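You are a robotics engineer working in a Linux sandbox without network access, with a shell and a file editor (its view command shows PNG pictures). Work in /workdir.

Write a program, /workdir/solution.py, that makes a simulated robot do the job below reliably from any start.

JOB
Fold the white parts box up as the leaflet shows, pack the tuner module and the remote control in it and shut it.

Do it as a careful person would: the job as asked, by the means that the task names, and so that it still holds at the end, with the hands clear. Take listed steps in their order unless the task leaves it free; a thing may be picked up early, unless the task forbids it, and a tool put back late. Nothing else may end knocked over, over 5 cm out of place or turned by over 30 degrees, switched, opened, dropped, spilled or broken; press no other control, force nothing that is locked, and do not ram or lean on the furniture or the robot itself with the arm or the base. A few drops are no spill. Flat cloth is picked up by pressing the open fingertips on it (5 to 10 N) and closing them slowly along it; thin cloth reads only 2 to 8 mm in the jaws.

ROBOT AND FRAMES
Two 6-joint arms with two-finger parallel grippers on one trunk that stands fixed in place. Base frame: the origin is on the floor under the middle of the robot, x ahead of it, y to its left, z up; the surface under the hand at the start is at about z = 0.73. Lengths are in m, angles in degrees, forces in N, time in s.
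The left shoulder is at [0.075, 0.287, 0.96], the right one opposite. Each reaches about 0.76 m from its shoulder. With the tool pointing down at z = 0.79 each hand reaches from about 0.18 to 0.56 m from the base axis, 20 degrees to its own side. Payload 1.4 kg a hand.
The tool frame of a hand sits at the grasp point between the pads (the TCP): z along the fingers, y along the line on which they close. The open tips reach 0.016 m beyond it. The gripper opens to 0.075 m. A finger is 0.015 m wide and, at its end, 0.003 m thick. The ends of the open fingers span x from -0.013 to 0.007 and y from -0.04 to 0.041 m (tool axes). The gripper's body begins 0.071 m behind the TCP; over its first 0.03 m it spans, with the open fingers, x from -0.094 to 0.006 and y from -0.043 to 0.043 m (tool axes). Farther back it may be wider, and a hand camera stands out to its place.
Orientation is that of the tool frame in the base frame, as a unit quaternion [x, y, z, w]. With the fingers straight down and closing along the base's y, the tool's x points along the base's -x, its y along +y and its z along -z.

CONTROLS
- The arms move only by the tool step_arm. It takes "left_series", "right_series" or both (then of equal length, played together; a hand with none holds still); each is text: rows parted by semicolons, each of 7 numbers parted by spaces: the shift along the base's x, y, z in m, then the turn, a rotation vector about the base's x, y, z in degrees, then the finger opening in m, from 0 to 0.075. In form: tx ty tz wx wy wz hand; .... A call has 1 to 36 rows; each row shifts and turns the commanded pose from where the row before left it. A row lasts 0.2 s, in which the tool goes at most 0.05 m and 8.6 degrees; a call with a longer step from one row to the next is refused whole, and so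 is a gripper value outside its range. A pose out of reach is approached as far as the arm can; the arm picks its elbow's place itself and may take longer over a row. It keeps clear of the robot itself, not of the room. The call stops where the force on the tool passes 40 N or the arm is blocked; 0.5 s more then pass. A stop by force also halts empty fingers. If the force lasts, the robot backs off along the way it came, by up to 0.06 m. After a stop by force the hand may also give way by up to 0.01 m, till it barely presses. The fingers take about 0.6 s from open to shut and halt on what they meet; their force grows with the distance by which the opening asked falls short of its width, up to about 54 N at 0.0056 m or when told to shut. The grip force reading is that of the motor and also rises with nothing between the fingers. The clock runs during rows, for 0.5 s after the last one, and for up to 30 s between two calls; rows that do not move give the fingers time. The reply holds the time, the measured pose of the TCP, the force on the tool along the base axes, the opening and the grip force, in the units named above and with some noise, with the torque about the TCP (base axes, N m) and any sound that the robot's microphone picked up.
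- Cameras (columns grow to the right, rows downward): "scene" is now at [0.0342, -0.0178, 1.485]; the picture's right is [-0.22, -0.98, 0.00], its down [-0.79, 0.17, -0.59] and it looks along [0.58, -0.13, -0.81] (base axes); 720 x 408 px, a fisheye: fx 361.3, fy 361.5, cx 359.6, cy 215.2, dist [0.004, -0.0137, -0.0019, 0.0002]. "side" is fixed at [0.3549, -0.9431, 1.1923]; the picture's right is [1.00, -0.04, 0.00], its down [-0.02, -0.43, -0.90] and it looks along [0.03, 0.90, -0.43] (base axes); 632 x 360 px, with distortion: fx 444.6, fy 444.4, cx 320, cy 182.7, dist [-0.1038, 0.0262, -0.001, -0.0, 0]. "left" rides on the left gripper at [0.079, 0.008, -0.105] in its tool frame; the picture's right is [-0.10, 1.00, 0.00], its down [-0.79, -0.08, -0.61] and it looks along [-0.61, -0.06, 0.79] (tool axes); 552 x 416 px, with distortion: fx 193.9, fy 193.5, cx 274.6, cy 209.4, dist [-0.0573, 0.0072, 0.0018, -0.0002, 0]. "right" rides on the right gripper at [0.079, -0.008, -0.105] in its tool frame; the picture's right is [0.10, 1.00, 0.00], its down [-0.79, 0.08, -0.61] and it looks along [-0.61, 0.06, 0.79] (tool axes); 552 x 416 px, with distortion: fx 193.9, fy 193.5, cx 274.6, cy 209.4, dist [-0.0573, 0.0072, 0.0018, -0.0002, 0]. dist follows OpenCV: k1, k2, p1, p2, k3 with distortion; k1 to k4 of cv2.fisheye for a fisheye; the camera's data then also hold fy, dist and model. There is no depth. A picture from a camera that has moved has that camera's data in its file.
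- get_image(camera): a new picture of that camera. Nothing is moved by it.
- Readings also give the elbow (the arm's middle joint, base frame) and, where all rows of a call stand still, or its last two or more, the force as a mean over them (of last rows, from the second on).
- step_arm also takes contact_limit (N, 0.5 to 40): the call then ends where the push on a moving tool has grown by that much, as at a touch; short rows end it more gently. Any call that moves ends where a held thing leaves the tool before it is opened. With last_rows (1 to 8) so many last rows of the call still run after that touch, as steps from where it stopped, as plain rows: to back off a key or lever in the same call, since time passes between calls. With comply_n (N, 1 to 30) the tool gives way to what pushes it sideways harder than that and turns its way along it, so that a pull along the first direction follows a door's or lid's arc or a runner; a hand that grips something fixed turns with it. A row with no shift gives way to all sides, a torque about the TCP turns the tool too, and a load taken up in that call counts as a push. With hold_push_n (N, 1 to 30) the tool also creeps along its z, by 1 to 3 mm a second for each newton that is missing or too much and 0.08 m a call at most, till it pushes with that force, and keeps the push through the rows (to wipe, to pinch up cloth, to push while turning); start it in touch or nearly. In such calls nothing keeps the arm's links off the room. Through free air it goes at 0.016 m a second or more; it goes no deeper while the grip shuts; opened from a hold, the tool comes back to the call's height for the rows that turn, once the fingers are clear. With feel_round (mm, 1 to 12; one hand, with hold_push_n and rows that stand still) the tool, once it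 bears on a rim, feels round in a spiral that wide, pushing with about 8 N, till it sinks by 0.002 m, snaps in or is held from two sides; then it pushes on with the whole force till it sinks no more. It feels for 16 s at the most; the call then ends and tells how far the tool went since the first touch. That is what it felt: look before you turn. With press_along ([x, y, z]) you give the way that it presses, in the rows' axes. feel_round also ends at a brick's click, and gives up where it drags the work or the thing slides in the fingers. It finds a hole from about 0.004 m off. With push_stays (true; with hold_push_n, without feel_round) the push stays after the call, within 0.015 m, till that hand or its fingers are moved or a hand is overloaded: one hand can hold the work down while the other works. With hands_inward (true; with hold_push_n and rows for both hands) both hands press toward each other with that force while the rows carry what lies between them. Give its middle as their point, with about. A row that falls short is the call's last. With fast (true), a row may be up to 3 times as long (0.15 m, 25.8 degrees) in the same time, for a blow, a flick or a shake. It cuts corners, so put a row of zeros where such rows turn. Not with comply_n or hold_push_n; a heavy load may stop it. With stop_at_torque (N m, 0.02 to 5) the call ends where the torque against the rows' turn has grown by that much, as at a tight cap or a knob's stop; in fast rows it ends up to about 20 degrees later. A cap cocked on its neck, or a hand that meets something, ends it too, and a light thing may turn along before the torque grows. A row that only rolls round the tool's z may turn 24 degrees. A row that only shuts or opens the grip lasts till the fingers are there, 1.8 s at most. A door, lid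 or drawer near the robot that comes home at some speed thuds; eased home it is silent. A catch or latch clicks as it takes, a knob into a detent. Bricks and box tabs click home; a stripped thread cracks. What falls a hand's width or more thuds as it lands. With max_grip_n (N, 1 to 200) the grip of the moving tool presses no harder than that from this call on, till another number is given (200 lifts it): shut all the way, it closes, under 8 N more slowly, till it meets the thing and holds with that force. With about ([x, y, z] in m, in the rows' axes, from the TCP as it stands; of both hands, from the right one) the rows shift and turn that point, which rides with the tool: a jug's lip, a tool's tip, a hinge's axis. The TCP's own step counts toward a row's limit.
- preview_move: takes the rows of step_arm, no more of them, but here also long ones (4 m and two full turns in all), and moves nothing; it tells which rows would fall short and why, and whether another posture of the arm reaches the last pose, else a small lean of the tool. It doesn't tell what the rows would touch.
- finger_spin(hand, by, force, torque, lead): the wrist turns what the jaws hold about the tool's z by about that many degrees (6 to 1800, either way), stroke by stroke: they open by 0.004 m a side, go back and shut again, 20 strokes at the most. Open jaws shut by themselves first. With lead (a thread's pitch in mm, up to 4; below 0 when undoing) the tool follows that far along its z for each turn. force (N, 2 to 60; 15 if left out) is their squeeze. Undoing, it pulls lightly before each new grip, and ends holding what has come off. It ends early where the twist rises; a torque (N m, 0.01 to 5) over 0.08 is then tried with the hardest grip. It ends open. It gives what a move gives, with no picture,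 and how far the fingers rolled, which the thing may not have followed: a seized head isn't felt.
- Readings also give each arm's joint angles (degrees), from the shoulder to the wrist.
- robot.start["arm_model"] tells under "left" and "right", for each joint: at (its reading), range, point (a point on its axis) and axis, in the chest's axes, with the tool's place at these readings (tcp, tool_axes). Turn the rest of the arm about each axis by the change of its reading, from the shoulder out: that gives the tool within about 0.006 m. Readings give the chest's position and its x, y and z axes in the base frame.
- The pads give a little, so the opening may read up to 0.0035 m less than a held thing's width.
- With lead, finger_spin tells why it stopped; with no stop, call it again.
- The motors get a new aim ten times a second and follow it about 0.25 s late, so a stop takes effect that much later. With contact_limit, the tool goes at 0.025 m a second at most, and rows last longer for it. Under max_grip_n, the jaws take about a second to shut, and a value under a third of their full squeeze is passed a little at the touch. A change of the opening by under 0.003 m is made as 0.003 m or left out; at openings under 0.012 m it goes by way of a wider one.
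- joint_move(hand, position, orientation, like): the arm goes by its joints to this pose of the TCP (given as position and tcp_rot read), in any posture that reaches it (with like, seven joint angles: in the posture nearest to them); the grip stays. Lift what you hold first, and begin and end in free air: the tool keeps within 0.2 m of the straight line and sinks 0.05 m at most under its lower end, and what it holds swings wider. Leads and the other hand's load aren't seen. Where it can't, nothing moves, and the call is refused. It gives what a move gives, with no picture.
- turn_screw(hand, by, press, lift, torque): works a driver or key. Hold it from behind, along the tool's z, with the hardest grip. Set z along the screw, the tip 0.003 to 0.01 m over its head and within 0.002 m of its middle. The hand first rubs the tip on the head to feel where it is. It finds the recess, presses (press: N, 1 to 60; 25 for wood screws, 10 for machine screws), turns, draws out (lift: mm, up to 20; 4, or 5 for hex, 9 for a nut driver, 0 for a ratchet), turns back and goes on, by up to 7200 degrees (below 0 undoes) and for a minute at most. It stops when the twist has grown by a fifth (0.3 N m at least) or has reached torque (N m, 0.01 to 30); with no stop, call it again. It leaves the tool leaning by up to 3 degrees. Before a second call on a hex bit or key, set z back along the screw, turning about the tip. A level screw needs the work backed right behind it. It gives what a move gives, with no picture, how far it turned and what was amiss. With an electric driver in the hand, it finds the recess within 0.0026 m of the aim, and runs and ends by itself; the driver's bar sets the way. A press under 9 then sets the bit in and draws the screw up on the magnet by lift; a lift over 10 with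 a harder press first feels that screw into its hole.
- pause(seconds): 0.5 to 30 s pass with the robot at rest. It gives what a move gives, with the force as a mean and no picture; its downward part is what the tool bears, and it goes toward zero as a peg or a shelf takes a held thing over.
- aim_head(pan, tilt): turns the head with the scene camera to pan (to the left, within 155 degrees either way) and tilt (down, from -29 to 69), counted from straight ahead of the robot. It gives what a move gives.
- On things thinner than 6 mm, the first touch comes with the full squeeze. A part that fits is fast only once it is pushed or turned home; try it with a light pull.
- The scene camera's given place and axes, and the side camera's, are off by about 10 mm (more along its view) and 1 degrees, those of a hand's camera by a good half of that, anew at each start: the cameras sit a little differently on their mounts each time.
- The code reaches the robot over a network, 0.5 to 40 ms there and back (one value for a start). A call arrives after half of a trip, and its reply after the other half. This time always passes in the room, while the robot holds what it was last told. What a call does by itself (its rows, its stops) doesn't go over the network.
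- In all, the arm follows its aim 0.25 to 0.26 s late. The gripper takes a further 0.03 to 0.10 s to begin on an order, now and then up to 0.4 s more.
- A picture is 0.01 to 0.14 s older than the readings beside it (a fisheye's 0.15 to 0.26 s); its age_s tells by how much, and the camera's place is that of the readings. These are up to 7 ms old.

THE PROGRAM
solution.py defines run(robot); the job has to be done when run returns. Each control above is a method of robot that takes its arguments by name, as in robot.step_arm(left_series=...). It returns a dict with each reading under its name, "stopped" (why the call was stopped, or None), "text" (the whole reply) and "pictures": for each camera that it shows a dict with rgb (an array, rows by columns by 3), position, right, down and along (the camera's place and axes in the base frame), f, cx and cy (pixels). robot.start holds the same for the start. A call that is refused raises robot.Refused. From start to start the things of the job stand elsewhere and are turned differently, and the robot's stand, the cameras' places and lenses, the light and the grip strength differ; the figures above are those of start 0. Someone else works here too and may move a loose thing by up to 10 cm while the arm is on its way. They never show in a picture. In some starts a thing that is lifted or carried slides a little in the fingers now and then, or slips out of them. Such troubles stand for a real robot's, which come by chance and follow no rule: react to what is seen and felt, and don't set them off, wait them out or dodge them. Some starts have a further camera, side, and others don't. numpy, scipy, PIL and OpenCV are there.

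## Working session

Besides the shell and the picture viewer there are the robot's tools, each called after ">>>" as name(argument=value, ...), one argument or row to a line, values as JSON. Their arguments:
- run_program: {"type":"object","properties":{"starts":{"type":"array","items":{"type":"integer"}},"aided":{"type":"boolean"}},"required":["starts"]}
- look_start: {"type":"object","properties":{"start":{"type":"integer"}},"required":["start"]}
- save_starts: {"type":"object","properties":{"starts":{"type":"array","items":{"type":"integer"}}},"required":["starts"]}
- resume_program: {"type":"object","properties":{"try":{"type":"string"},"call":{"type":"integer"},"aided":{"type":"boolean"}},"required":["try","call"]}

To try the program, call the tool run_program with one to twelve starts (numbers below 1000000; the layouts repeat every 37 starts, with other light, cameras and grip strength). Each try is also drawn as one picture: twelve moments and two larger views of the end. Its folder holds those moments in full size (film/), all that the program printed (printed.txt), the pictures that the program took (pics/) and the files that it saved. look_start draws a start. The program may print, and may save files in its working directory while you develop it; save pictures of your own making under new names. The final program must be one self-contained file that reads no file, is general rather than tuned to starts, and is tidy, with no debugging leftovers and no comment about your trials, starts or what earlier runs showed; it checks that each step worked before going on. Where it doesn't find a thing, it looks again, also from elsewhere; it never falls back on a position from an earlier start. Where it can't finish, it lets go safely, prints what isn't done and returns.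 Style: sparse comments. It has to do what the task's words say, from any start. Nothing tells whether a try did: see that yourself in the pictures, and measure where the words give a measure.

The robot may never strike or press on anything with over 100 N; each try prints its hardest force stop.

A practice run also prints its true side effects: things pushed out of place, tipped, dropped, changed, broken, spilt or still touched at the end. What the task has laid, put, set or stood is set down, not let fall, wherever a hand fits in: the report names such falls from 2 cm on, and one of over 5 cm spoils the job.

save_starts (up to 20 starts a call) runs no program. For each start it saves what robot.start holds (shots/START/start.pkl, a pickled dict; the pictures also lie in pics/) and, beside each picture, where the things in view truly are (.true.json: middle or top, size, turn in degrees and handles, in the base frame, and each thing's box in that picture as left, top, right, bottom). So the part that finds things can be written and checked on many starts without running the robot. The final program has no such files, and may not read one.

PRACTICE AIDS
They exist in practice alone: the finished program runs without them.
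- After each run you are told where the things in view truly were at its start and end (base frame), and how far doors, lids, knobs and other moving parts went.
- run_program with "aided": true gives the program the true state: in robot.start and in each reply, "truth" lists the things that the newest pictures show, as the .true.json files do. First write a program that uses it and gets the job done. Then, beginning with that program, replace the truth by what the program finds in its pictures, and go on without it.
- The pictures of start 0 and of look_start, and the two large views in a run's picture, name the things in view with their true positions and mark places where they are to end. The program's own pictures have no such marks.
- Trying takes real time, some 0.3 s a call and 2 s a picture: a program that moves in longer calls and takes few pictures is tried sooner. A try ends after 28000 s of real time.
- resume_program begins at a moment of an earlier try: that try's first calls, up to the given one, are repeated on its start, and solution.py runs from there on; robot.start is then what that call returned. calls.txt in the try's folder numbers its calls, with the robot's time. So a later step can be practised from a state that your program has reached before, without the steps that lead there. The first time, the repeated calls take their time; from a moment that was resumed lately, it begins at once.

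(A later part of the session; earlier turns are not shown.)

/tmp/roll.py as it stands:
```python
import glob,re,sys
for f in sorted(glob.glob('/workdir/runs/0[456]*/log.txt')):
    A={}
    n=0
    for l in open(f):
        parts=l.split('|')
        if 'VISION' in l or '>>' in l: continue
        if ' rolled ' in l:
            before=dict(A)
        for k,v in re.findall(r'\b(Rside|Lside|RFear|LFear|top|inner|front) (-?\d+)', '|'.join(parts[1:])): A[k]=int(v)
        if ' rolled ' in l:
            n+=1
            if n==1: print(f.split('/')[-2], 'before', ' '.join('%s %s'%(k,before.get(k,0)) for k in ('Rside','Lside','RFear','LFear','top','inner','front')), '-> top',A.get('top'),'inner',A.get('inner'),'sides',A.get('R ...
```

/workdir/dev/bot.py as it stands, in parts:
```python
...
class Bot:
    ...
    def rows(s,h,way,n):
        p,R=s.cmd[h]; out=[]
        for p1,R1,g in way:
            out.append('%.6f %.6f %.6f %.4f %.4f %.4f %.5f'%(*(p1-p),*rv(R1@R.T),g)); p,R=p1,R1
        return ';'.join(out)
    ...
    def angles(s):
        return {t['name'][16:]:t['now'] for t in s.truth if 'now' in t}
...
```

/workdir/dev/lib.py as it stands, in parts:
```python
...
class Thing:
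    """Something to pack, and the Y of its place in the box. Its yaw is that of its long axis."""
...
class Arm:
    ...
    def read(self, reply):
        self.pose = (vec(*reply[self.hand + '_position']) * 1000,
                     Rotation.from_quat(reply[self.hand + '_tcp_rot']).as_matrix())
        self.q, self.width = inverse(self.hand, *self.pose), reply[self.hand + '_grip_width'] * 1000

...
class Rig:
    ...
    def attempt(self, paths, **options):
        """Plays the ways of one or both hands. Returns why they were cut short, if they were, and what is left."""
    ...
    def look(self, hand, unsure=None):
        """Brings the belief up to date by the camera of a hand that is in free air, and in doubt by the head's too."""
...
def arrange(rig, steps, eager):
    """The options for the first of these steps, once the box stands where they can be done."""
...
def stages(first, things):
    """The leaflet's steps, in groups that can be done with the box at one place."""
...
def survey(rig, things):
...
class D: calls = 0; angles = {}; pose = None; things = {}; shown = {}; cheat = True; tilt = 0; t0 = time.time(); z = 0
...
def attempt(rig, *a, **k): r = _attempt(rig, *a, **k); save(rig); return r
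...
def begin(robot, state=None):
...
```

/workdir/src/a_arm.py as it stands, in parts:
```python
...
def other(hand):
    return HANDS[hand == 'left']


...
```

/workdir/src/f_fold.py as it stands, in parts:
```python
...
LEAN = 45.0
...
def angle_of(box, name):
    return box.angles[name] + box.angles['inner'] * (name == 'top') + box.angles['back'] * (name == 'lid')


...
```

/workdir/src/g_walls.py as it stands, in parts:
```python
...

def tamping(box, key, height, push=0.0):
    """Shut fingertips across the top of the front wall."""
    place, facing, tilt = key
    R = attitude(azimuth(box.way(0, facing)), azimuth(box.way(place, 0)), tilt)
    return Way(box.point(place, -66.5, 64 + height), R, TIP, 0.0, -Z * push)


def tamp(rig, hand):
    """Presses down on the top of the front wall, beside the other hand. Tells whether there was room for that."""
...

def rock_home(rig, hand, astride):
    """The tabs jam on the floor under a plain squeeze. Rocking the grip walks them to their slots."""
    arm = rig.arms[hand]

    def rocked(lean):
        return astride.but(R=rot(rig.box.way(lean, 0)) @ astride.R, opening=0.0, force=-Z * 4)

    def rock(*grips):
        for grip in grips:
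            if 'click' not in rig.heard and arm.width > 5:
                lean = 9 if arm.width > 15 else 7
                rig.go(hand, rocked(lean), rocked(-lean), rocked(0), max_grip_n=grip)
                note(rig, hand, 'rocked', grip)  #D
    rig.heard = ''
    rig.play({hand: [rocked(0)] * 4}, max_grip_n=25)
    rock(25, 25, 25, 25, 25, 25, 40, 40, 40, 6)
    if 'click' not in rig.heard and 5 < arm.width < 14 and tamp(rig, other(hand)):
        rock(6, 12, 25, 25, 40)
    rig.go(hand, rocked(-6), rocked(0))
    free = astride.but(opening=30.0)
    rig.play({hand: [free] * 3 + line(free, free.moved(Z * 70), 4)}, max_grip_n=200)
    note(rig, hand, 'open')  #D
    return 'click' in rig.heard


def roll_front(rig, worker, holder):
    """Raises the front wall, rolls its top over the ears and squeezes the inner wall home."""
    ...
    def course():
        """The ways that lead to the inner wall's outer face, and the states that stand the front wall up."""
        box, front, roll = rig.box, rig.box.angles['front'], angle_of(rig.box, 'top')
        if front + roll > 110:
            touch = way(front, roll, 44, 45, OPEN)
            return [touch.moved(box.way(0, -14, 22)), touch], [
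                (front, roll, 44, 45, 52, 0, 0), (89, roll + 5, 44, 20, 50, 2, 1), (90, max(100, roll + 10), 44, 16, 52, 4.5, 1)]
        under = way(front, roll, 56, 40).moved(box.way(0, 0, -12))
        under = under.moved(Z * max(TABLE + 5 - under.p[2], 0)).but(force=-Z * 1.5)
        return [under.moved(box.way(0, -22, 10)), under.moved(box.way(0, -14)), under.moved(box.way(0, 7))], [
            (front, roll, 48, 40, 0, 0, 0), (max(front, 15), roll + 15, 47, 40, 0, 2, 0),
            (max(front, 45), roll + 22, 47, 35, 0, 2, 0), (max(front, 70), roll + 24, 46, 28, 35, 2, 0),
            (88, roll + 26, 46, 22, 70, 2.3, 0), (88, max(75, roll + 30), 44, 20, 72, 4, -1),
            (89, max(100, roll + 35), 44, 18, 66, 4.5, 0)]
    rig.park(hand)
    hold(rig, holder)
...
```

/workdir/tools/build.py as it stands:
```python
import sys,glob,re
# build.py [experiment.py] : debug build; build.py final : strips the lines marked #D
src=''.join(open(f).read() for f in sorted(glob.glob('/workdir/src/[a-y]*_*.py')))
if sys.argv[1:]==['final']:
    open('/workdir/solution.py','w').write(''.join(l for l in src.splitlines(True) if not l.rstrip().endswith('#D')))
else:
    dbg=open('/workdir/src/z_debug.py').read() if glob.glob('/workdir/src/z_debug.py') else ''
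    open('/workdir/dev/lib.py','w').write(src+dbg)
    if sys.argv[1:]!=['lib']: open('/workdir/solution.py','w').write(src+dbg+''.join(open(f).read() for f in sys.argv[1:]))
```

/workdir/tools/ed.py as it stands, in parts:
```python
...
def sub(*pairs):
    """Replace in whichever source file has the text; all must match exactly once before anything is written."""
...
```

```bash
cd /workdir; sed -i 's/0\[456\]\*/0[678]*/' /tmp/roll.py; python /tmp/roll.py; sed -n 40,75p runs/083_start220/log.txt | cut -c1-200
```

```text
061_start37 before Rside 94 Lside 87 RFear -37 LFear 87 top 12 inner 0 front 0 -> top 77 inner 85 sides 84 90  l tip 2 -51 33 err 2 3 12 F -0 2 -6 g 1
061_start41 before Rside 86 Lside 89 RFear 85 LFear 90 top 11 inner -2 front 0 -> top 96 inner 64 sides 90 89  r tip 0 -49 31 err 0 4 10 F 0 2 -5 g 18
061_start55 before Rside 93 Lside 85 RFear -83 LFear 88 top 9 inner 4 front 0 -> top 97 inner 64 sides 91 90  l tip 1 -51 30 err 1 2 9 F 0 2 -4 g 18.
061_start71 before Rside 88 Lside 87 RFear 87 LFear 85 top 11 inner -2 front 0 -> top 96 inner 64 sides 90 90  r tip -0 -50 30 err -0 3 9 F 0 2 -4 g 1
063_start37 before Rside 88 Lside 85 RFear 87 LFear 86 top 11 inner -2 front 0 -> top 96 inner 66 sides 90 90  l tip 1 -48 29 err 1 5 8 F 0 1 -4 g 19.
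063_start49 before Rside 87 Lside 88 RFear 87 LFear 87 top 7 inner 7 front 0 -> top 97 inner 64 sides 90 90  l tip -18 -50 28 err 2 4 7 F -0 1 -4 g 
063_start50 before Rside 86 Lside 85 RFear 88 LFear 87 top 11 inner -2 front 0 -> top 96 inner 65 sides 90 90  l tip 1 -50 30 err 1 3 9 F -0 2 -4 g 18
063_start55 before Rside 87 Lside 85 RFear 87 LFear 87 top 8 inner 6 front 0 -> top 97 inner 64 sides 90 90  l tip 1 -52 31 err 1 2 10 F -0 2 -5 g 1
063_start63 before Rside 87 Lside 86 RFear 86 LFear 89 top 7 inner 4 front 0 -> top 96 inner 65 sides 90 90  l tip -0 -50 30 err -0 3 9 F 0 2 -5 g 1
063_start68 before Rside 87 Lside 86 RFear 90 LFear 88 top 9 inner 2 front 0 -> top 96 inner 64 sides 90 90  r tip -1 -49 32 err -1 4 11 F 1 2 -4 g 
063_start71 before Rside 86 Lside 86 RFear 88 LFear 86 top 11 inner 0 front 0 -> top 94 inner 68 sides 90 90  r tip -0 -50 30 err -0 3 9 F 0 2 -4 g 1
064_start47 before Rside 90 Lside 85 RFear 1 LFear 88 top 5 inner 6 front 0 -> top 14 inner 6 sides 83 85  l tip -1 -39 23 err -1 14 2 F 0 -0 -0 g
065_start75 before Rside 86 Lside 85 RFear 86 LFear 86 top 8 inner 4 front 0 -> top 97 inner 64 sides 90 90  l tip 3 -50 28 err 3 4 7 F -0 1 -4 g 19
065_start77 before Rside 86 Lside 84 RFear 87 LFear 85 top 3 inner 10 front 0 -> top 59 inner 106 sides 87 87  l tip 2 -51 28 err 2 2 7 F -0 2 -3 g 18
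065_start79 before Rside 86 Lside 82 RFear 86 LFear 84 top 7 inner 7 front 0 -> top 38 inner 115 sides 86 85  l tip 1 -48 36 err 1 6 14 F -0 2 -7 g 2
065_start80 before Rside 87 Lside 85 RFear 86 LFear 87 top 8 inner 3 front 0 -> top 96 inner 64 sides 90 90  l tip 1 -51 26 err 1 3 5 F 1 2 -7 g 19.
065_start81 before Rside 86 Lside 85 RFear 86 LFear 86 top 11 inner 0 front 0 -> top 96 inner 64 sides 90 90  l tip 1 -49 30 err 1 5 9 F -0 1 -4 g 19
065_start82 before Rside 87 Lside 82 RFear 90 LFear 89 top 10 inner 0 front 0 -> top 42 inner 112 sides 87 86  l tip 2 -49 35 err 2 5 14 F -0 2 -5 g 2
065_start84 before Rside 92 Lside 85 RFear 89 LFear 88 top 5 inner 8 front 0 -> top 96 inner 66 sides 92 90  l tip -0 -50 27 err -0 4 6 F 0 1 -4 g 1
065_start88 before Rside 84 Lside 86 RFear 87 LFear 86 top 9 inner 4 front 0 -> top 97 inner 64 sides 90 90  r tip -1 -50 29 err -1 3 8 F -0 2 -5 g 
065_start89 before Rside 85 Lside 86 RFear 87 LFear 86 top 3 inner 10 front 0 -> top 39 inner 123 sides 85 86  l tip 1 -49 25 err 1 4 4 F -0 2 -3 g 19
075_start114 before Rside 86 Lside 86 RFear 86 LFear 87 top 4 inner 8 front 0 -> top 97 inner 64 sides 90 90  l tip 0 -51 28 err 0 3 7 F 0 1 -3 g 19.
075_start116 before Rside 88 Lside 88 RFear 87 LFear 84 top 5 inner 6 front 0 -> top 97 inner 64 sides 90 90  l tip 1 -49 29 err 1 4 8 F 0 1 -4 g 19.
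075_start119 before Rside 89 Lside 92 RFear 88 LFear 87 top 8 inner 4 front 0 -> top 97 inner 64 sides 89 90  l tip 1 -49 33 err 1 4 12 F -0 2 -4 g 1
075_start120 before Rside 89 Lside 88 RFear 86 LFear 86 top 4 inner 7 front 0 -> top 97 inner 64 sides 89 90  l tip -19 -49 28 err 1 4 7 F 0 1 -4 g 1
076_start127 before Rside 92 Lside 86 RFear 85 LFear 86 top 8 inner 4 front 0 -> top 97 inner 64 sides 90 90  l tip -0 -49 30 err -0 4 9 F 0 2 -5 g 1
076_start128 before Rside 88 Lside 86 RFear 86 LFear 86 top 8 inner 4 front 0 -> top 96 inner 64 sides 90 90  l tip 0 -49 29 err 0 5 8 F -0 2 -5 g 19
076_start131 before Rside 92 Lside 86 RFear -39 LFear 86 top 11 inner 0 front 0 -> top 94 inner 68 sides 77 90  l tip -19 -50 33 err 1 4 12 F -0 2 -5 g
076_start132 before Rside 88 Lside 84 RFear 86 LFear 86 top 6 inner 7 front 0 -> top 96 inner 65 sides 90 90  l tip 1 -50 28 err 1 4 7 F 0 2 -4 g 19.
076_start133 before Rside 86 Lside 88 RFear 87 LFear 86 top 12 inner -2 front 0 -> top 96 inner 64 sides 90 90  l tip 1 -49 29 err 1 4 8 F 0 1 -4 g 19.
076_start135 before Rside 88 Lside 87 RFear 87 LFear 86 top 8 inner 6 front 0 -> top 96 inner 65 sides 90 90  l tip 0 -49 28 err 0 5 7 F 0 1 -4 g 19.
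076_start136 before Rside 87 Lside 84 RFear 85 LFear 87 top 11 inner 0 front 0 -> top 95 inner 66 sides 90 90  r tip -2 -48 29 err -2 5 8 F 0 1 -5 g 1
076_start139 before Rside 88 Lside 88 RFear 86 LFear 86 top 11 inner -2 front 0 -> top 97 inner 64 sides 90 90  r tip -20 -50 32 err -0 3 11 F -0 2 -4 
076_start140 before Rside 89 Lside 85 RFear 86 LFear 85 top 8 inner 6 front 0 -> top 96 inner 64 sides 89 90  l tip 1 -49 28 err 1 4 7 F 0 1 -3 g 19.
076_start141 before Rside 88 Lside 87 RFear 89 LFear 86 top 5 inner 9 front 0 -> top 96 inner 65 sides 90 90  l tip 2 -50 28 err 2 4 7 F -0 1 -4 g 19
076_start143 before Rside 89 Lside 86 RFear 85 LFear 88 top 7 inner 6 front 0 -> top 97 inner 64 sides 89 90  l tip 2 -50 30 err 2 4 9 F -0 2 -4 g 19
080_start181 before Rside 86 Lside 85 RFear 87 LFear 87 top 8 inner 4 front 0 -> top 97 inner 64 sides 90 90  r tip 1 -50 31 err 1 3 10 F 0 2 -5 g 18
080_start183 before Rside 86 Lside 56 RFear 86 LFear 59 top 11 inner 0 front 0 -> top 11 inner None sides 86 56  r tip 5 -40 23 err 5 14 2 F -0 0 -2 g 1
083_start185 before Rside 89 Lside 86 RFear 85 LFear 86 top 4 inner 8 front 0 -> top 95 inner 66 sides 89 90  l tip 1 -48 28 err 1 5 7 F 0 1 -3 g 19.
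083_start198 before Rside 88 Lside 87 RFear 86 LFear 90 top 6 inner 7 front 0 -> top 96 inner 65 sides 90 90  l tip 0 -50 29 err 0 4 8 F -0 2 -4 g 19
083_start199 before Rside 88 Lside 88 RFear 90 LFear 86 top 7 inner 4 front 0 -> top 96 inner 65 sides 90 90  r tip -1 -48 28 err -1 5 7 F -0 2 -4 g 
083_start200 before Rside 88 Lside 90 RFear 85 LFear 87 top 3 inner 8 front 0 -> top 97 inner 64 sides 90 90  l tip 1 -49 28 err 1 5 7 F -0 1 -4 g 20
083_start203 before Rside 89 Lside 86 RFear 85 LFear 89 top 7 inner 6 front 0 -> top 96 inner 64 sides 89 90  l tip 0 -51 29 err 0 3 8 F 0 2 -6 g 19.
083_start208 before Rside 88 Lside 88 RFear 86 LFear 86 top 6 inner 7 front 0 -> top 95 inner 66 sides 90 90  r tip -1 -49 29 err -1 5 8 F 0 2 -5 g 1
083_start211 before Rside 88 Lside 87 RFear 81 LFear 86 top 3 inner 7 front 0 -> top 96 inner 65 sides 90 90  l tip 1 -50 28 err 1 4 7 F 0 1 -3 g 19.
083_start212 before Rside 88 Lside 86 RFear 86 LFear 88 top 7 inner 6 front 0 -> top 96 inner 65 sides 90 90  r tip -1 -50 29 err -1 4 8 F 0 2 -6 g 1
083_start216 before Rside 88 Lside 88 RFear 88 LFear 88 top 5 inner 6 front 0 -> top 97 inner 64 sides 90 90  r tip 0 -49 32 err 0 4 11 F 1 2 -4 g 18
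083_start218 before Rside 85 Lside 86 RFear 86 LFear 87 top 6 inner 6 front 0 -> top 96 inner 64 sides 90 90  r tip -0 -49 30 err -0 4 9 F 0 2 -5 g 1
083_start219 before Rside 88 Lside 88 RFear 86 LFear 86 top 5 inner 5 front 0 -> top 96 inner 64 sides 90 90  r tip -1 -49 31 err -1 4 10 F 0 2 -5 g 
083_start220 before Rside 88 Lside 87 RFear 84 LFear 84 top 0 inner 11 front 0 -> top None inner 11 sides 88 87  r tip 2 -41 23 err 2 12 2 F -0 0 -1 g 1
145 pressed | l tip 63 48 18 err 4 -1 -1 F -3 -0 -9 g 0.0 |
146 up | l tip 118 47 85 err -2 2 -5 F -0 1 4 g 0.0 | RBear -10 Rside 87 RFear -9
   148 VISION left True 0.85 -12.1 -5.7 -1.7 {'LBear': '-1/-9'}
   152 VISION right True 0.82 -12.1 -6.0 -1.7 {'LBear': '-1/-9'}
152 == fold in the left front ear (right, -1, 41, 3, 0) (left, 0 50 3, 50, 10, 90) 1.00 at 403 7 7 |
   156 VISION left True 0.79 -12.2 -6.1 -1.6 {'LBear': '-1/-9'}
   160 VISION right True 0.81 -12.0 -6.2 -1.6 {'LBear': '-1/-9'}
161 cracked | r tip -56 -83 26 err 3 3 0 F -0 1 0 g 44.8 | Lside 80 LFear 73
163 swept | r tip -61 -52 23 err -3 3 0 F 1 4 -4 g 53.3 | Lside 83 LFear 113
164 top | r tip -74 -35 23 err 3 -2 -1 F 1 2 -3 g 27.5 | Lside 86 LFear 143
166 up | r tip -32 -97 85 err -1 -3 -0 F -0 0 -0 g 56.5 | Lside 84 LFear 84
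   168 VISION right True 0.81 -11.9 -6.4 -1.6 {'LBear': '-1/-9'}
170 == fold in the left back ear (left, -1, 41, 3, 0) (right, 0 -50 3, -50, 10, -90) 1.00 at 403 7 7 |
   174 VISION right True 0.79 -12.4 -7.5 -1.6 {'LBear': '-1/-9'}
   178 VISION left True 0.65 -11.1 -7.8 -1.6 {'LBear': '-1/-9'}
179 cracked | l tip -54 81 28 err 5 -5 2 F 0 -1 -1 g 45.2 | LBear 75 Lside 81
181 swept | l tip -60 48 27 err -2 -7 4 F 1 -3 -4 g 52.9 | LBear 116 Lside 83
182 top | l tip -87 32 22 err 1 4 -2 F 0 -3 -3 g 15.1 | LBear 163
184 up | l tip -28 96 84 err 2 3 -1 F 0 -1 -2 g 56.7 | LBear 97 Lside 81
187 nudged | l tip -94 20 42 err 3 0 -0 F 3 0 -0 g 40.0 | Lside 92
188 left | l tip -111 19 85 err 1 -1 -0 F -0 1 0 g 39.8 | Lside 87
190 == fold in the right front ear (right, 1, 15, 3, 0) (left, 0 100 3, 90, 10, -45) 1.00 at 403 5 7 |
199 cracked | r tip 55 -82 19 err -4 4 -4 F -0 1 1 g 45.4 | Rside 81 RFear 72
201 swept | r tip 61 -50 25 err 3 5 2 F 0 2 -1 g 52.7 | Rside 73 RFear 114
202 top | r tip 76 -39 24 err -1 -7 -0 F -0 2 -1 g 27.0 | Rside 81 RFear 141
204 up | r tip 31 -92 85 err 0 1 -0 F 0 1 -1 g 57.1 | RFear 84
208 == fold in the right back ear (left, -1, 41, 3, 0) (right, 0 -100 3, -90, 10, -90) 1.00 at 403 5 7 |
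217 cracked | l tip 55 86 23 err -4 -1 -3 F -1 -1 1 g 45.5 | RBear 60 Rside 86 | box moved -9 -3 3 tilt 1
219 swept | l tip 60 51 25 err 2 -4 2 F 1 -2 -2 g 52.9 | RBear 122 Rside 79
220 top | l tip 84 31 21 err -4 4 -3 F 1 -1 -2 g 15.7 | RBear 172 Rside 76
222 up | l tip 28 93 82 err -2 -0 -3 F 0 0 0 g 56.9 | RBear 103
225 nudged | l tip 94 21 37 err -3 1 -5 F -4 0 0 g 40.1 | Rside 92
226 left | l tip 114 22 80 err 2 2 -5 F -1 1 3 g 39.8 | Rside 88
228 == bend the top of the front wall (right, -15, -1, 12) 0.78 at 396 0 10 |
   234 VISION right True 0.79 -12.1 -9.7 -2.2 {}
240 pinch from 0 inset 6 top 31 end 66 wait 12.0 | r tip -16 -126 74 err -1 -2 -1 F -1 -1 4 g 75.1 | inner 7 | box moved -1 3 0 tilt 0
```

```bash
cd /workdir; python - <<'E'
import re
s=open('src/g_walls.py').read()
a=s.index('def tamping('); b=s.index('def rock_home(')
s=s[:a]+s[b:]
s=s.replace('''    rock(25, 25, 25, 25, 25, 25, 40, 40, 40, 6)
    if 'click' not in rig.heard and 5 < arm.width < 14 and tamp(rig, other(hand)):
        rock(6, 12, 25, 25, 40)
''','''    rock(*[25] * 7, *[40] * 5)
''')
s=s.replace('''            (88, roll + 26, 46, 22, 70, 2.3, 0), (88, max(75, roll + 30), 44, 20, 72, 4, -1),
            (89, max(100, roll + 35), 44, 18, 66, 4.5, 0)]
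''','''            (88, roll + 26, 40, 22, 70, 2.5, 0), (88, max(62, roll + 30), 24, 20, 66, 5, 0),
            (89, max(90, roll + 35), 22, 18, 56, 7.5, 0), (89, max(108, roll + 40), 33, 16, 54, 5.5, 1)]
''')
open('src/g_walls.py','w').write(s)
E
cat > exp/e.py <<'E'
def run(robot):
    rig = begin(robot, ('083_start220', 252)); D.slow = 1
    options = arrange(rig, stages(rig.first, rig.things)[1][-1:], False)
    try: roll_front(rig, *options)
    except Trouble as e: print('STOPPED', e)
E
python tools/build.py exp/e.py
```

```text
(no output)
```

>>> resume_program(
  try="083_start220",
  call=252,
  aided=true,
)

```text
start 220: the program crashed; ended at 524 s after 0 calls; force stops 0; side effects: none; picture: runs/084_start220/film.png
truly, at the start (base frame, m): white parts box middle [0.495, -0.036, 0.731], turned 12.0 degrees; tuner module middle [0.559, 0.385, 0.738], turned 132.0 degrees; white parts box inside top [0.495, -0.034, 0.733], turned 12.0 degrees; remote control middle [0.509, -0.469, 0.738], turned -153.0 degrees; white parts box left lid wing middle [0.341, 0.135, 0.731], turned to 0.0 degrees (shut 90.0, open 0.0); white parts box lid middle [0.453, 0.156, 0.731], turned to -0.0 degrees (shut 90.0, open 0.0); white parts box lid flap middle [0.434, 0.245, 0.731], turned to -0.0 degrees (shut 90.0, open 0.0); white parts box left back ear middle [0.352, 0.033, 0.731], turned to 0.0 degrees (shut 90.0, open 0.0); white parts box back wall middle [0.474, 0.062, 0.731], turned to -0.0 degrees (shut 90.0, open 0.0); white parts box right lid wing middle [0.564, 0.183, 0.731], turned to 0.0 degrees (shut 90.0, open 0.0); green magnet ring middle [0.388, -0.586, 0.745], turned -78.0 degrees; white parts box left side middle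 [0.372, -0.063, 0.731], turned to 0.0 degrees (shut 90.0, open 0.0); white parts box right back ear middle [0.597, 0.086, 0.731], turned to 0.0 degrees (shut 90.0, open 0.0); blue magnet ring middle [0.388, -0.652, 0.745], turned -78.0 degrees; spacer ring middle [0.488, -0.585, 0.745], turned -90.0 degrees; white parts box right side middle [0.618, -0.009, 0.731], turned to -0.0 degrees (shut 90.0, open 0.0)
truly, at the end (base frame, m): white parts box middle [0.405, 0.013, 0.732], turned 12.0 degrees; tuner module middle [0.559, 0.385, 0.738], turned 132.0 degrees; white parts box inside top [0.404, 0.014, 0.733], turned 12.0 degrees; remote control middle [0.509, -0.469, 0.738], turned -153.0 degrees; white parts box inner wall middle [0.438, -0.149, 0.737], turned to 11.0 degrees (shut 90.0, open 0.0); white parts box wall top middle [0.431, -0.118, 0.732], turned to 0.5 degrees (shut 90.0, open 0.0); white parts box front wall middle [0.425, -0.086, 0.732], turned to -0.1 degrees (shut 90.0, open 0.0); white parts box left front ear middle [0.351, -0.071, 0.762], turned to 83.8 degrees (shut 90.0, open 0.0); white parts box right front ear middle [0.486, -0.044, 0.762], turned to 83.3 degrees (shut 90.0, open 0.0); white parts box left side middle [0.309, -0.007, 0.761], turned to 86.9 degrees (shut 90.0, open 0.0); white parts box right side middle [0.501, 0.032, 0.761], turned to 87.3 degrees (shut 90.0, open 0.0); white parts box lid flap middle [0.347, 0.294, 0.732], turned to 0.0 degrees (shut 90.0, open 0.0); white parts box left back ear middle [0.324, 0.062, 0.762], turned to 96.7 degrees (shut 90.0, open 0.0); white parts box right back ear middle [0.46, 0.087, 0.762], turned to 101.6 degrees (shut 90.0, open 0.0); white parts box lid middle [0.365,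 0.205, 0.732], turned to -0.0 degrees (shut 90.0, open 0.0); white parts box left lid wing middle [0.253, 0.185, 0.732], turned to 0.0 degrees (shut 90.0, open 0.0)
truly, parts that move: white parts box left lid wing turns from 90 (shut) to 0 (open) degrees: 0 at the start, 0 to 0 on the way, 0 at the end; white parts box lid turns from 90 (shut) to 0 (open) degrees: -0 at the start, -0.4 to 0.2 on the way, -0 at the end; white parts box lid flap turns from 90 (shut) to 0 (open) degrees: -0 at the start, -0 to -0 on the way, 0 at the end; white parts box left back ear turns from 90 (shut) to 0 (open) degrees: 0 at the start, -22.4 to 163.1 on the way, 96.7 at the end; white parts box back wall turns from 90 (shut) to 0 (open) degrees: -0 at the start, -1.1 to 1.4 on the way, -0 at the end; white parts box right lid wing turns from 90 (shut) to 0 (open) degrees: 0 at the start, 0 to 0.3 on the way, 0.2 at the end; white parts box left side turns from 90 (shut) to 0 (open) degrees: 0 at the start, 0 to 145.9 on the way, 86.9 at the end; white parts box right back ear turns from 90 (shut) to 0 (open) degrees: 0 at the start, -22.3 to 172 on the way, 101.6 at the end
Traceback (most recent call last):
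  File "solution.py", line 2297, in run
    rig = begin(robot, ('083_start220', 252)); D.slow = 1
  File "solution.py", line 2268, in begin
    rig = Rig.__new__(Rig); rig.carrying = None; rig.heard = ''; a, d = load('/workdir/runs/%s/st/%d.pkl' % state); vars(rig).update(a)
                                                                        ~~~~^^^^^^^^^^^^^^^^^^^^^^^^^^^^^^^^^^^^^^
  File "solution.py", line 2262, in load
    def load(f): return Loader(open(f, 'rb')).load()
                               ~~~~^^^^^^^^^
FileNotFoundError: [Errno 2] No such file or directory: '/workdir/runs/083_start220/st/252.pkl'
```

```bash
cd /workdir; cut -c1-220 $(ls -d runs/*_start220 | tail -1)/log.txt
```

```text
(no output)
```

```bash
cd /workdir; ls runs/083_start220/st | sort -n | tr '\n' ' ' | cut -c300-700; cat > exp/e.py <<'E'
def run(robot):
    rig = begin(robot, ('083_start220', 251)); D.slow = 1; D.calls = 252
    rig.look('right')
    options = arrange(rig, stages(rig.first, rig.things)[1][-1:], False)
    try: roll_front(rig, *options)
    except Trouble as e: print('STOPPED', e)
E
python tools/build.py exp/e.py; ls runs/083_start220/st/251.pkl
```

```text
.pkl 63.pkl 64.pkl 66.pkl 67.pkl 68.pkl 70.pkl 73.pkl 75.pkl 76.pkl 78.pkl 79.pkl 80.pkl 82.pkl 83.pkl 84.pkl 86.pkl 87.pkl 89.pkl 90.pkl 91.pkl 92.pkl 93.pkl 95.pkl 96.pkl 98.pkl 99.pkl 100.pkl 101.pkl 102.pkl 104.pkl 105.pkl 107.pkl 108.pkl 109.pkl 110.pkl 111.pkl 113.pkl 114.pkl 116.pkl 117.pkl 118.pkl 119.pkl 120.pkl 122.pkl 123.pkl 124.pkl 126.pkl 127.pkl 128.pkl 130.pkl 144.pkl 146.pkl 147.pk
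runs/083_start220/st/251.pkl
```

>>> resume_program(
  try="083_start220",
  call=252,
  aided=true,
)

```text
start 220: the program ran to its end; ended at 583 s after 41 calls; force stops 0; side effects: parts box is still touched; picture: runs/085_start220/film.png
truly, at the start (base frame, m): white parts box middle [0.495, -0.036, 0.731], turned 12.0 degrees; tuner module middle [0.559, 0.385, 0.738], turned 132.0 degrees; white parts box inside top [0.495, -0.034, 0.733], turned 12.0 degrees; remote control middle [0.509, -0.469, 0.738], turned -153.0 degrees; white parts box left lid wing middle [0.341, 0.135, 0.731], turned to 0.0 degrees (shut 90.0, open 0.0); white parts box lid middle [0.453, 0.156, 0.731], turned to -0.0 degrees (shut 90.0, open 0.0); white parts box lid flap middle [0.434, 0.245, 0.731], turned to -0.0 degrees (shut 90.0, open 0.0); white parts box left back ear middle [0.352, 0.033, 0.731], turned to 0.0 degrees (shut 90.0, open 0.0); white parts box back wall middle [0.474, 0.062, 0.731], turned to -0.0 degrees (shut 90.0, open 0.0); white parts box right lid wing middle [0.564, 0.183, 0.731], turned to 0.0 degrees (shut 90.0, open 0.0); green magnet ring middle [0.388, -0.586, 0.745], turned -78.0 degrees; white parts box left side middle [0.372, -0.063, 0.731], turned to 0.0 degrees (shut 90.0, open 0.0); white parts box right back ear middle [0.597, 0.086, 0.731], turned to 0.0 degrees (shut 90.0, open 0.0); blue magnet ring middle [0.388, -0.652, 0.745], turned -78.0 degrees; spacer ring middle [0.488, -0.585, 0.745], turned -90.0 degrees; white parts box right side middle [0.618, -0.009, 0.731], turned to -0.0 degrees (shut 90.0, open 0.0)
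truly, at the end (base frame, m): white parts box middle [0.405, 0.012, 0.731], turned 12.0 degrees; tuner module middle [0.559, 0.385, 0.738], turned 132.0 degrees; white parts box inside top [0.404, 0.014, 0.733], turned 12.0 degrees; remote control middle [0.509, -0.469, 0.738], turned -153.0 degrees; white parts box inner wall middle [0.421, -0.067, 0.794], turned to 72.7 degrees (shut 90.0, open 0.0); white parts box back wall middle [0.385, 0.111, 0.732], turned to 0.3 degrees (shut 90.0, open 0.0); white parts box wall top middle [0.426, -0.093, 0.781], turned to 34.0 degrees (shut 90.0, open 0.0); white parts box left back ear middle [0.324, 0.062, 0.762], turned to 96.7 degrees (shut 90.0, open 0.0); white parts box right back ear middle [0.46, 0.087, 0.762], turned to 101.6 degrees (shut 90.0, open 0.0); white parts box front wall middle [0.423, -0.075, 0.754], turned to 51.9 degrees (shut 90.0, open 0.0); white parts box left front ear middle [0.352, -0.071, 0.762], turned to 85.1 degrees (shut 90.0, open 0.0); white parts box right front ear middle [0.486, -0.043, 0.762], turned to 85.3 degrees (shut 90.0, open 0.0); white parts box left side middle [0.309, -0.007, 0.761], turned to 87.1 degrees (shut 90.0, open 0.0); white parts box right side middle [0.501, 0.032, 0.761], turned to 87.4 degrees (shut 90.0, open 0.0); white parts box lid middle [0.365, 0.205, 0.732], turned to -0.3 degrees (shut 90.0, open 0.0); white parts box left lid wing middle [0.253, 0.185, 0.732], turned to 0.0 degrees (shut 90.0, open 0.0)
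truly, parts that move: white parts box left lid wing turns from 90 (shut) to 0 (open) degrees: 0 at the start, 0 to 0 on the way, 0 at the end; white parts box lid turns from 90 (shut) to 0 (open) degrees: -0 at the start, -0.3 to -0 on the way, -0.3 at the end; white parts box lid flap turns from 90 (shut) to 0 (open) degrees: -0 at the start, -0 to -0 on the way, 0 at the end; white parts box left back ear turns from 90 (shut) to 0 (open) degrees: 0 at the start, 0 to 96.7 on the way, 96.7 at the end; white parts box back wall turns from 90 (shut) to 0 (open) degrees: -0 at the start, -0 to 0.3 on the way, 0.3 at the end; white parts box right lid wing turns from 90 (shut) to 0 (open) degrees: 0 at the start, 0 to 0.2 on the way, 0.2 at the end; white parts box left side turns from 90 (shut) to 0 (open) degrees: 0 at the start, 0 to 87.9 on the way, 87.1 at the end; white parts box right back ear turns from 90 (shut) to 0 (open) degrees: 0 at the start, 0 to 101.6 on the way, 101.6 at the end
```

```bash
cd /workdir; cut -c1-220 $(ls -d runs/*_start220 | tail -1)/log.txt
```

```text
   254 VISION right True 0.76 -11.5 -12.9 -2.7 {}
254 == roll the front wall over the ears (right, 0, -1, 0) (left, 0 50 3, 130, 25, 90) 1.00 at 393 0 9 |
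   258 VISION left True 0.76 -13.3 -12.5 -2.4 {}
   262 VISION right True 0.75 -14.1 -13.2 -2.6 {}
264 entry | r tip -4 -189 1 err -4 -5 -4 F 0 2 -2 g 0.0 |
265 (15, (24.30935528769538), 47, 40, 0, 2, 0) | r tip -2 -172 48 err -2 -1 0 F -0 3 1 g 0.0 | inner 21 top 8 front 13
266 (45, (31.30935528769538), 47, 35, 0, 2, 0) | r tip -1 -129 94 err -1 -0 -0 F -0 2 -1 g 0.0 | inner 25 top 11 front 41
267 (70, (33.30935528769538), 46, 28, 35, 2, 0) | r tip -0 -79 109 err -0 4 1 F 0 1 -1 g 34.7 | Lside 85 Rside 85 LFear 87 inner 21 top 8 front 74 RFear 87
268 (88, (35.30935528769538), 40, 22, 70, 2.5, 0) | r tip -0 -45 105 err -0 6 5 F 1 2 -3 g 70.2 | LFear 90 front 90 RFear 90
269 (88, 62, 24, 20, 66, 5, 0) | r tip -1 -40 88 err -1 11 9 F 1 2 -8 g 67.3 | inner 36 top 17
270 (89, 90, 22, 18, 56, 7.5, 0) | r tip -2 -47 59 err -2 -1 -7 F 0 -0 -6 g 55.3 | LFear 88 inner 94 top 20 front 80 RFear 88
271 (89, 108, 33, 16, 54, 5.5, 1) | r tip -2 -40 51 err -2 -5 -4 F 0 1 -6 g 55.1 | inner 105 front 88
272 (90, 122, 45, 12, 51, 4.5, 2) | r tip -5 -29 37 err -5 -3 -4 F 0 -0 -4 g 52.2 | inner 115 top 16
273 (90, 141, 44, 7, 38, 3, 3) | r tip -4 -31 32 err -4 5 3 F 0 -0 -4 g 38.0 | inner 122
274 (90, 153, 43, 3, 29, 1.5, 3) | r tip -4 -38 29 err -4 6 5 F 1 1 -3 g 28.4 | Lside 87 Rside 87 LFear 90 inner 129 top 20 front 90 RFear 90
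275 (90, 166, 41, 0, 18, 0, 2) | r tip -3 -48 27 err -3 6 6 F 1 2 -3 g 17.8 | inner 125 top 39
   276 >> ['stopped in row 2 (right hand): the held thing left the tool; the commanded pose is now the measured one'] ['1 0 1', '0 -0 -1']
278 rolled | r tip -1 -48 25 err -1 5 4 F 1 1 -3 g 18.5 | inner 124 top 40
280 rocked 25 | r tip -1 -66 22 err -1 4 4 F 0 -1 -3 g 8.6 | inner 120 top 59
281 rocked 25 | r tip -1 -66 20 err -1 4 3 F 1 -1 -4 g 8.6 |
282 rocked 25 | r tip -1 -66 20 err -1 4 2 F 0 -1 -3 g 8.6 |
283 rocked 25 | r tip -1 -66 20 err -1 4 2 F 0 -1 -3 g 8.6 |
284 rocked 25 | r tip -1 -66 19 err -1 4 1 F 0 -1 -3 g 8.6 |
285 rocked 25 | r tip -1 -66 18 err -1 4 1 F 1 -0 -4 g 8.6 |
286 rocked 25 | r tip -1 -66 18 err -1 4 -0 F 0 -1 -3 g 8.6 |
287 rocked 40 | r tip -1 -66 17 err -1 4 -0 F 0 -1 -3 g 8.5 |
288 rocked 40 | r tip -1 -66 17 err -1 4 -1 F 0 -1 -2 g 8.5 |
289 rocked 40 | r tip -1 -66 16 err -1 4 -1 F -0 -1 -1 g 8.5 |
290 rocked 40 | r tip -1 -66 16 err -1 4 -2 F 0 -1 -2 g 8.5 |
291 rocked 40 | r tip -1 -66 15 err -1 4 -2 F 0 -1 -1 g 8.5 |
293 open | r tip -2 -70 84 err -2 -1 -4 F -0 -1 6 g 29.5 | LFear 85 inner 73 top 34 front 52 RFear 85
STOPPED the tabs of the front wall did not click home
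```

```bash
cd /workdir; cat > /tmp/p41.py <<'E'
from ed import sub
sub(
("def pinch(rig, hand, name, key, aim, most, firmer):", "def pinch(rig, hand, name, key, aim, most, grip):"),
(" + firmer * (lean > most / 2)", " + 3 * (name == 'top')"),
("max_grip_n=16 if angle < 25 else 13)", "max_grip_n=grip)"),
("22, torque, squeeze=bite)] * 4", "22, torque, squeeze=bite)] * (4 if grip > 8 else 6)"),
("        pinch(rig, hand, name, key, aim, LEAN if aim > 30 else 28, 3 * (angles[-1] < angles[-2] + 1.5))\n",
"""        if name == 'top':
            # A hard squeeze would break the inner crease first, which would then take the whole roll.
            grip = 10 if max(angles) < 4 and len(angles) > 4 else 6
            grip = D.grip  #D
            pinch(rig, hand, name, key, aim, 28, grip)
        else:
            pinch(rig, hand, name, key, aim, LEAN, 16 if angles[-1] < 25 else 13)
"""),
("'top': (10, 17)", "'top': (9, 17)"),
("""            (88, roll + 26, 40, 22, 70, 2.5, 0), (88, max(62, roll + 30), 24, 20, 66, 5, 0),
            (89, max(90, roll + 35), 22, 18, 56, 7.5, 0), (89, max(108, roll + 40), 33, 16, 54, 5.5, 1)]
""", """            (88, roll + 26, 46, 22, 70, 2.3, 0), (88, max(75, roll + 30), 44, 20, 72, 4, -1),
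            (89, max(100, roll + 35), 44, 18, 66, 4.5, 0)]
"""),
("""    if rig.attempt({hand: rows})[0]:
        here = rig.arms[hand].way""", """    if name == 'top' and getattr(D, 'slow', 0):  #D
        n = len(rows) - int(wait * 5) - 10; rig.attempt({hand: rows[:n]}); rows = rows[n:]; print('   peak', D.angles['top'], D.angles['inner'], 'g', rig.arms[hand].width, rig.reply[hand + '_grip_force'])  #D
    if rig.attempt({hand: rows})[0]:
        here = rig.arms[hand].way"""))
E
PYTHONPATH=tools python /tmp/p41.py
cat > exp/e.py <<'E'
def run(robot):
    rig = begin(robot); D.slow = 1
    D.grip = (5, 7)[int(robot.start['left_position'][0] * 1e4) % 2]; print('GRIP', D.grip)
    things = [Thing('tuner module', 70, False, -17), Thing('remote control', 120, True, 33)]
    survey(rig, things); rig.first, rig.things = 'left', things
    steps = stages('left', things)[1][-2:]
    try:
        options = arrange(rig, steps, False); steps[0].moves(rig, 'top', *options)
    except Trouble as e: print('STOPPED', e)
    print('believed %.1f' % angle_of(rig.box, 'top'), D.angles['top'], D.angles['inner'])
E
python tools/build.py exp/e.py; sed -n 70,112p src/f_fold.py
```

```text
    def way(*state, **more):
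        return pinching(box, edge, key, inset, *state, **more)

    def opening(lean, angle):
        if angle < 90 + lean:
            return inset * cos(lean) + width * cos(angle - lean) + 1.5
        return (inset * sin(angle) + CARD) / sin(angle - lean)

    def carried(lean):
        """The panel's angle while its edge sticks to the outer pad."""
        return lean + np.degrees(np.arcsin(min((width * sin(angle) + inset * sin(lean)) / width, 1))) - 0.001

    first, torque = (-2.5, -500) if angle < 8 else (0, 0)
    slides = carried(most) > most + 50
    if slides:
        top = min(aim / KEPT[1], 90 + most + np.degrees(np.arcsin(inset * cos(most) / width)), 165)
        end = opening(most, top)
    else:
        top, end = carried(most), opening(most, carried(most)) - 4
    wait = dwell(angle, top, aim) if most < LEAN else 0
    bite = 7 if angle < 8 else 5
    rows = [way(first, height=z) for z in (5, 3, 2)]
    rows += [way(first, OPEN, 22 * t, torque * t) for t in np.linspace(0.2, 1, 5)]
    rig.play({hand: rows}, max_grip_n=grip)
    rows = [way(first, opening(0, carried(0)), 22, torque, squeeze=bite)] * (4 if grip > 8 else 6)
    for lean in np.linspace(first, most, int((most - first) / 7) + 2)[1:]:
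        span = max(opening(lean, carried(lean)), end)
        squeeze = min(bite + 2, span - end + 5 * (not slides)) + 3 * (name == 'top')
        rows.append(way(lean, span, 20, 250, squeeze=squeeze))
    if slides:
        rows += [way(most, g, 20, 250, squeeze=min(bite, g - end)) for g in np.linspace(span, end, 8)[1:]]
    rows += [rows[-1]] * (1 + int(wait * 5))
    back = [(most, end + 10, 16), (most, end + 22, 13), (most - 7, end + 35, 11), (most - 14, end + 48, 9), (most - 21, OPEN, 7)]
    rows += [way(lean, min(g, OPEN), push) for lean, g, push in back]
    rows += through(rows[-1], way(12, OPEN, 3), way(5, height=6))
    if name == 'top' and getattr(D, 'slow', 0):  #D
        n = len(rows) - int(wait * 5) - 10; rig.attempt({hand: rows[:n]}); rows = rows[n:]; print('   peak', D.angles['top'], D.angles['inner'], 'g', rig.arms[hand].width, rig.reply[hand + '_grip_force'])  #D
    if rig.attempt({hand: rows})[0]:
        here = rig.arms[hand].way.at(rows[0].tip * (1, rig.arms[hand].width / rows[0].opening, 1))
        rig.play({hand: [here.but(opening=g, tip=here.tip * (1, g / here.opening, 1))
                         for g in np.linspace(here.opening + 10, OPEN, 4)]})
    rig.go(hand, way(height=14), way(height=70), way(height=75).moved(box.way(*edge.out) * -40 * (top > 110)), max_grip_n=200)
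```

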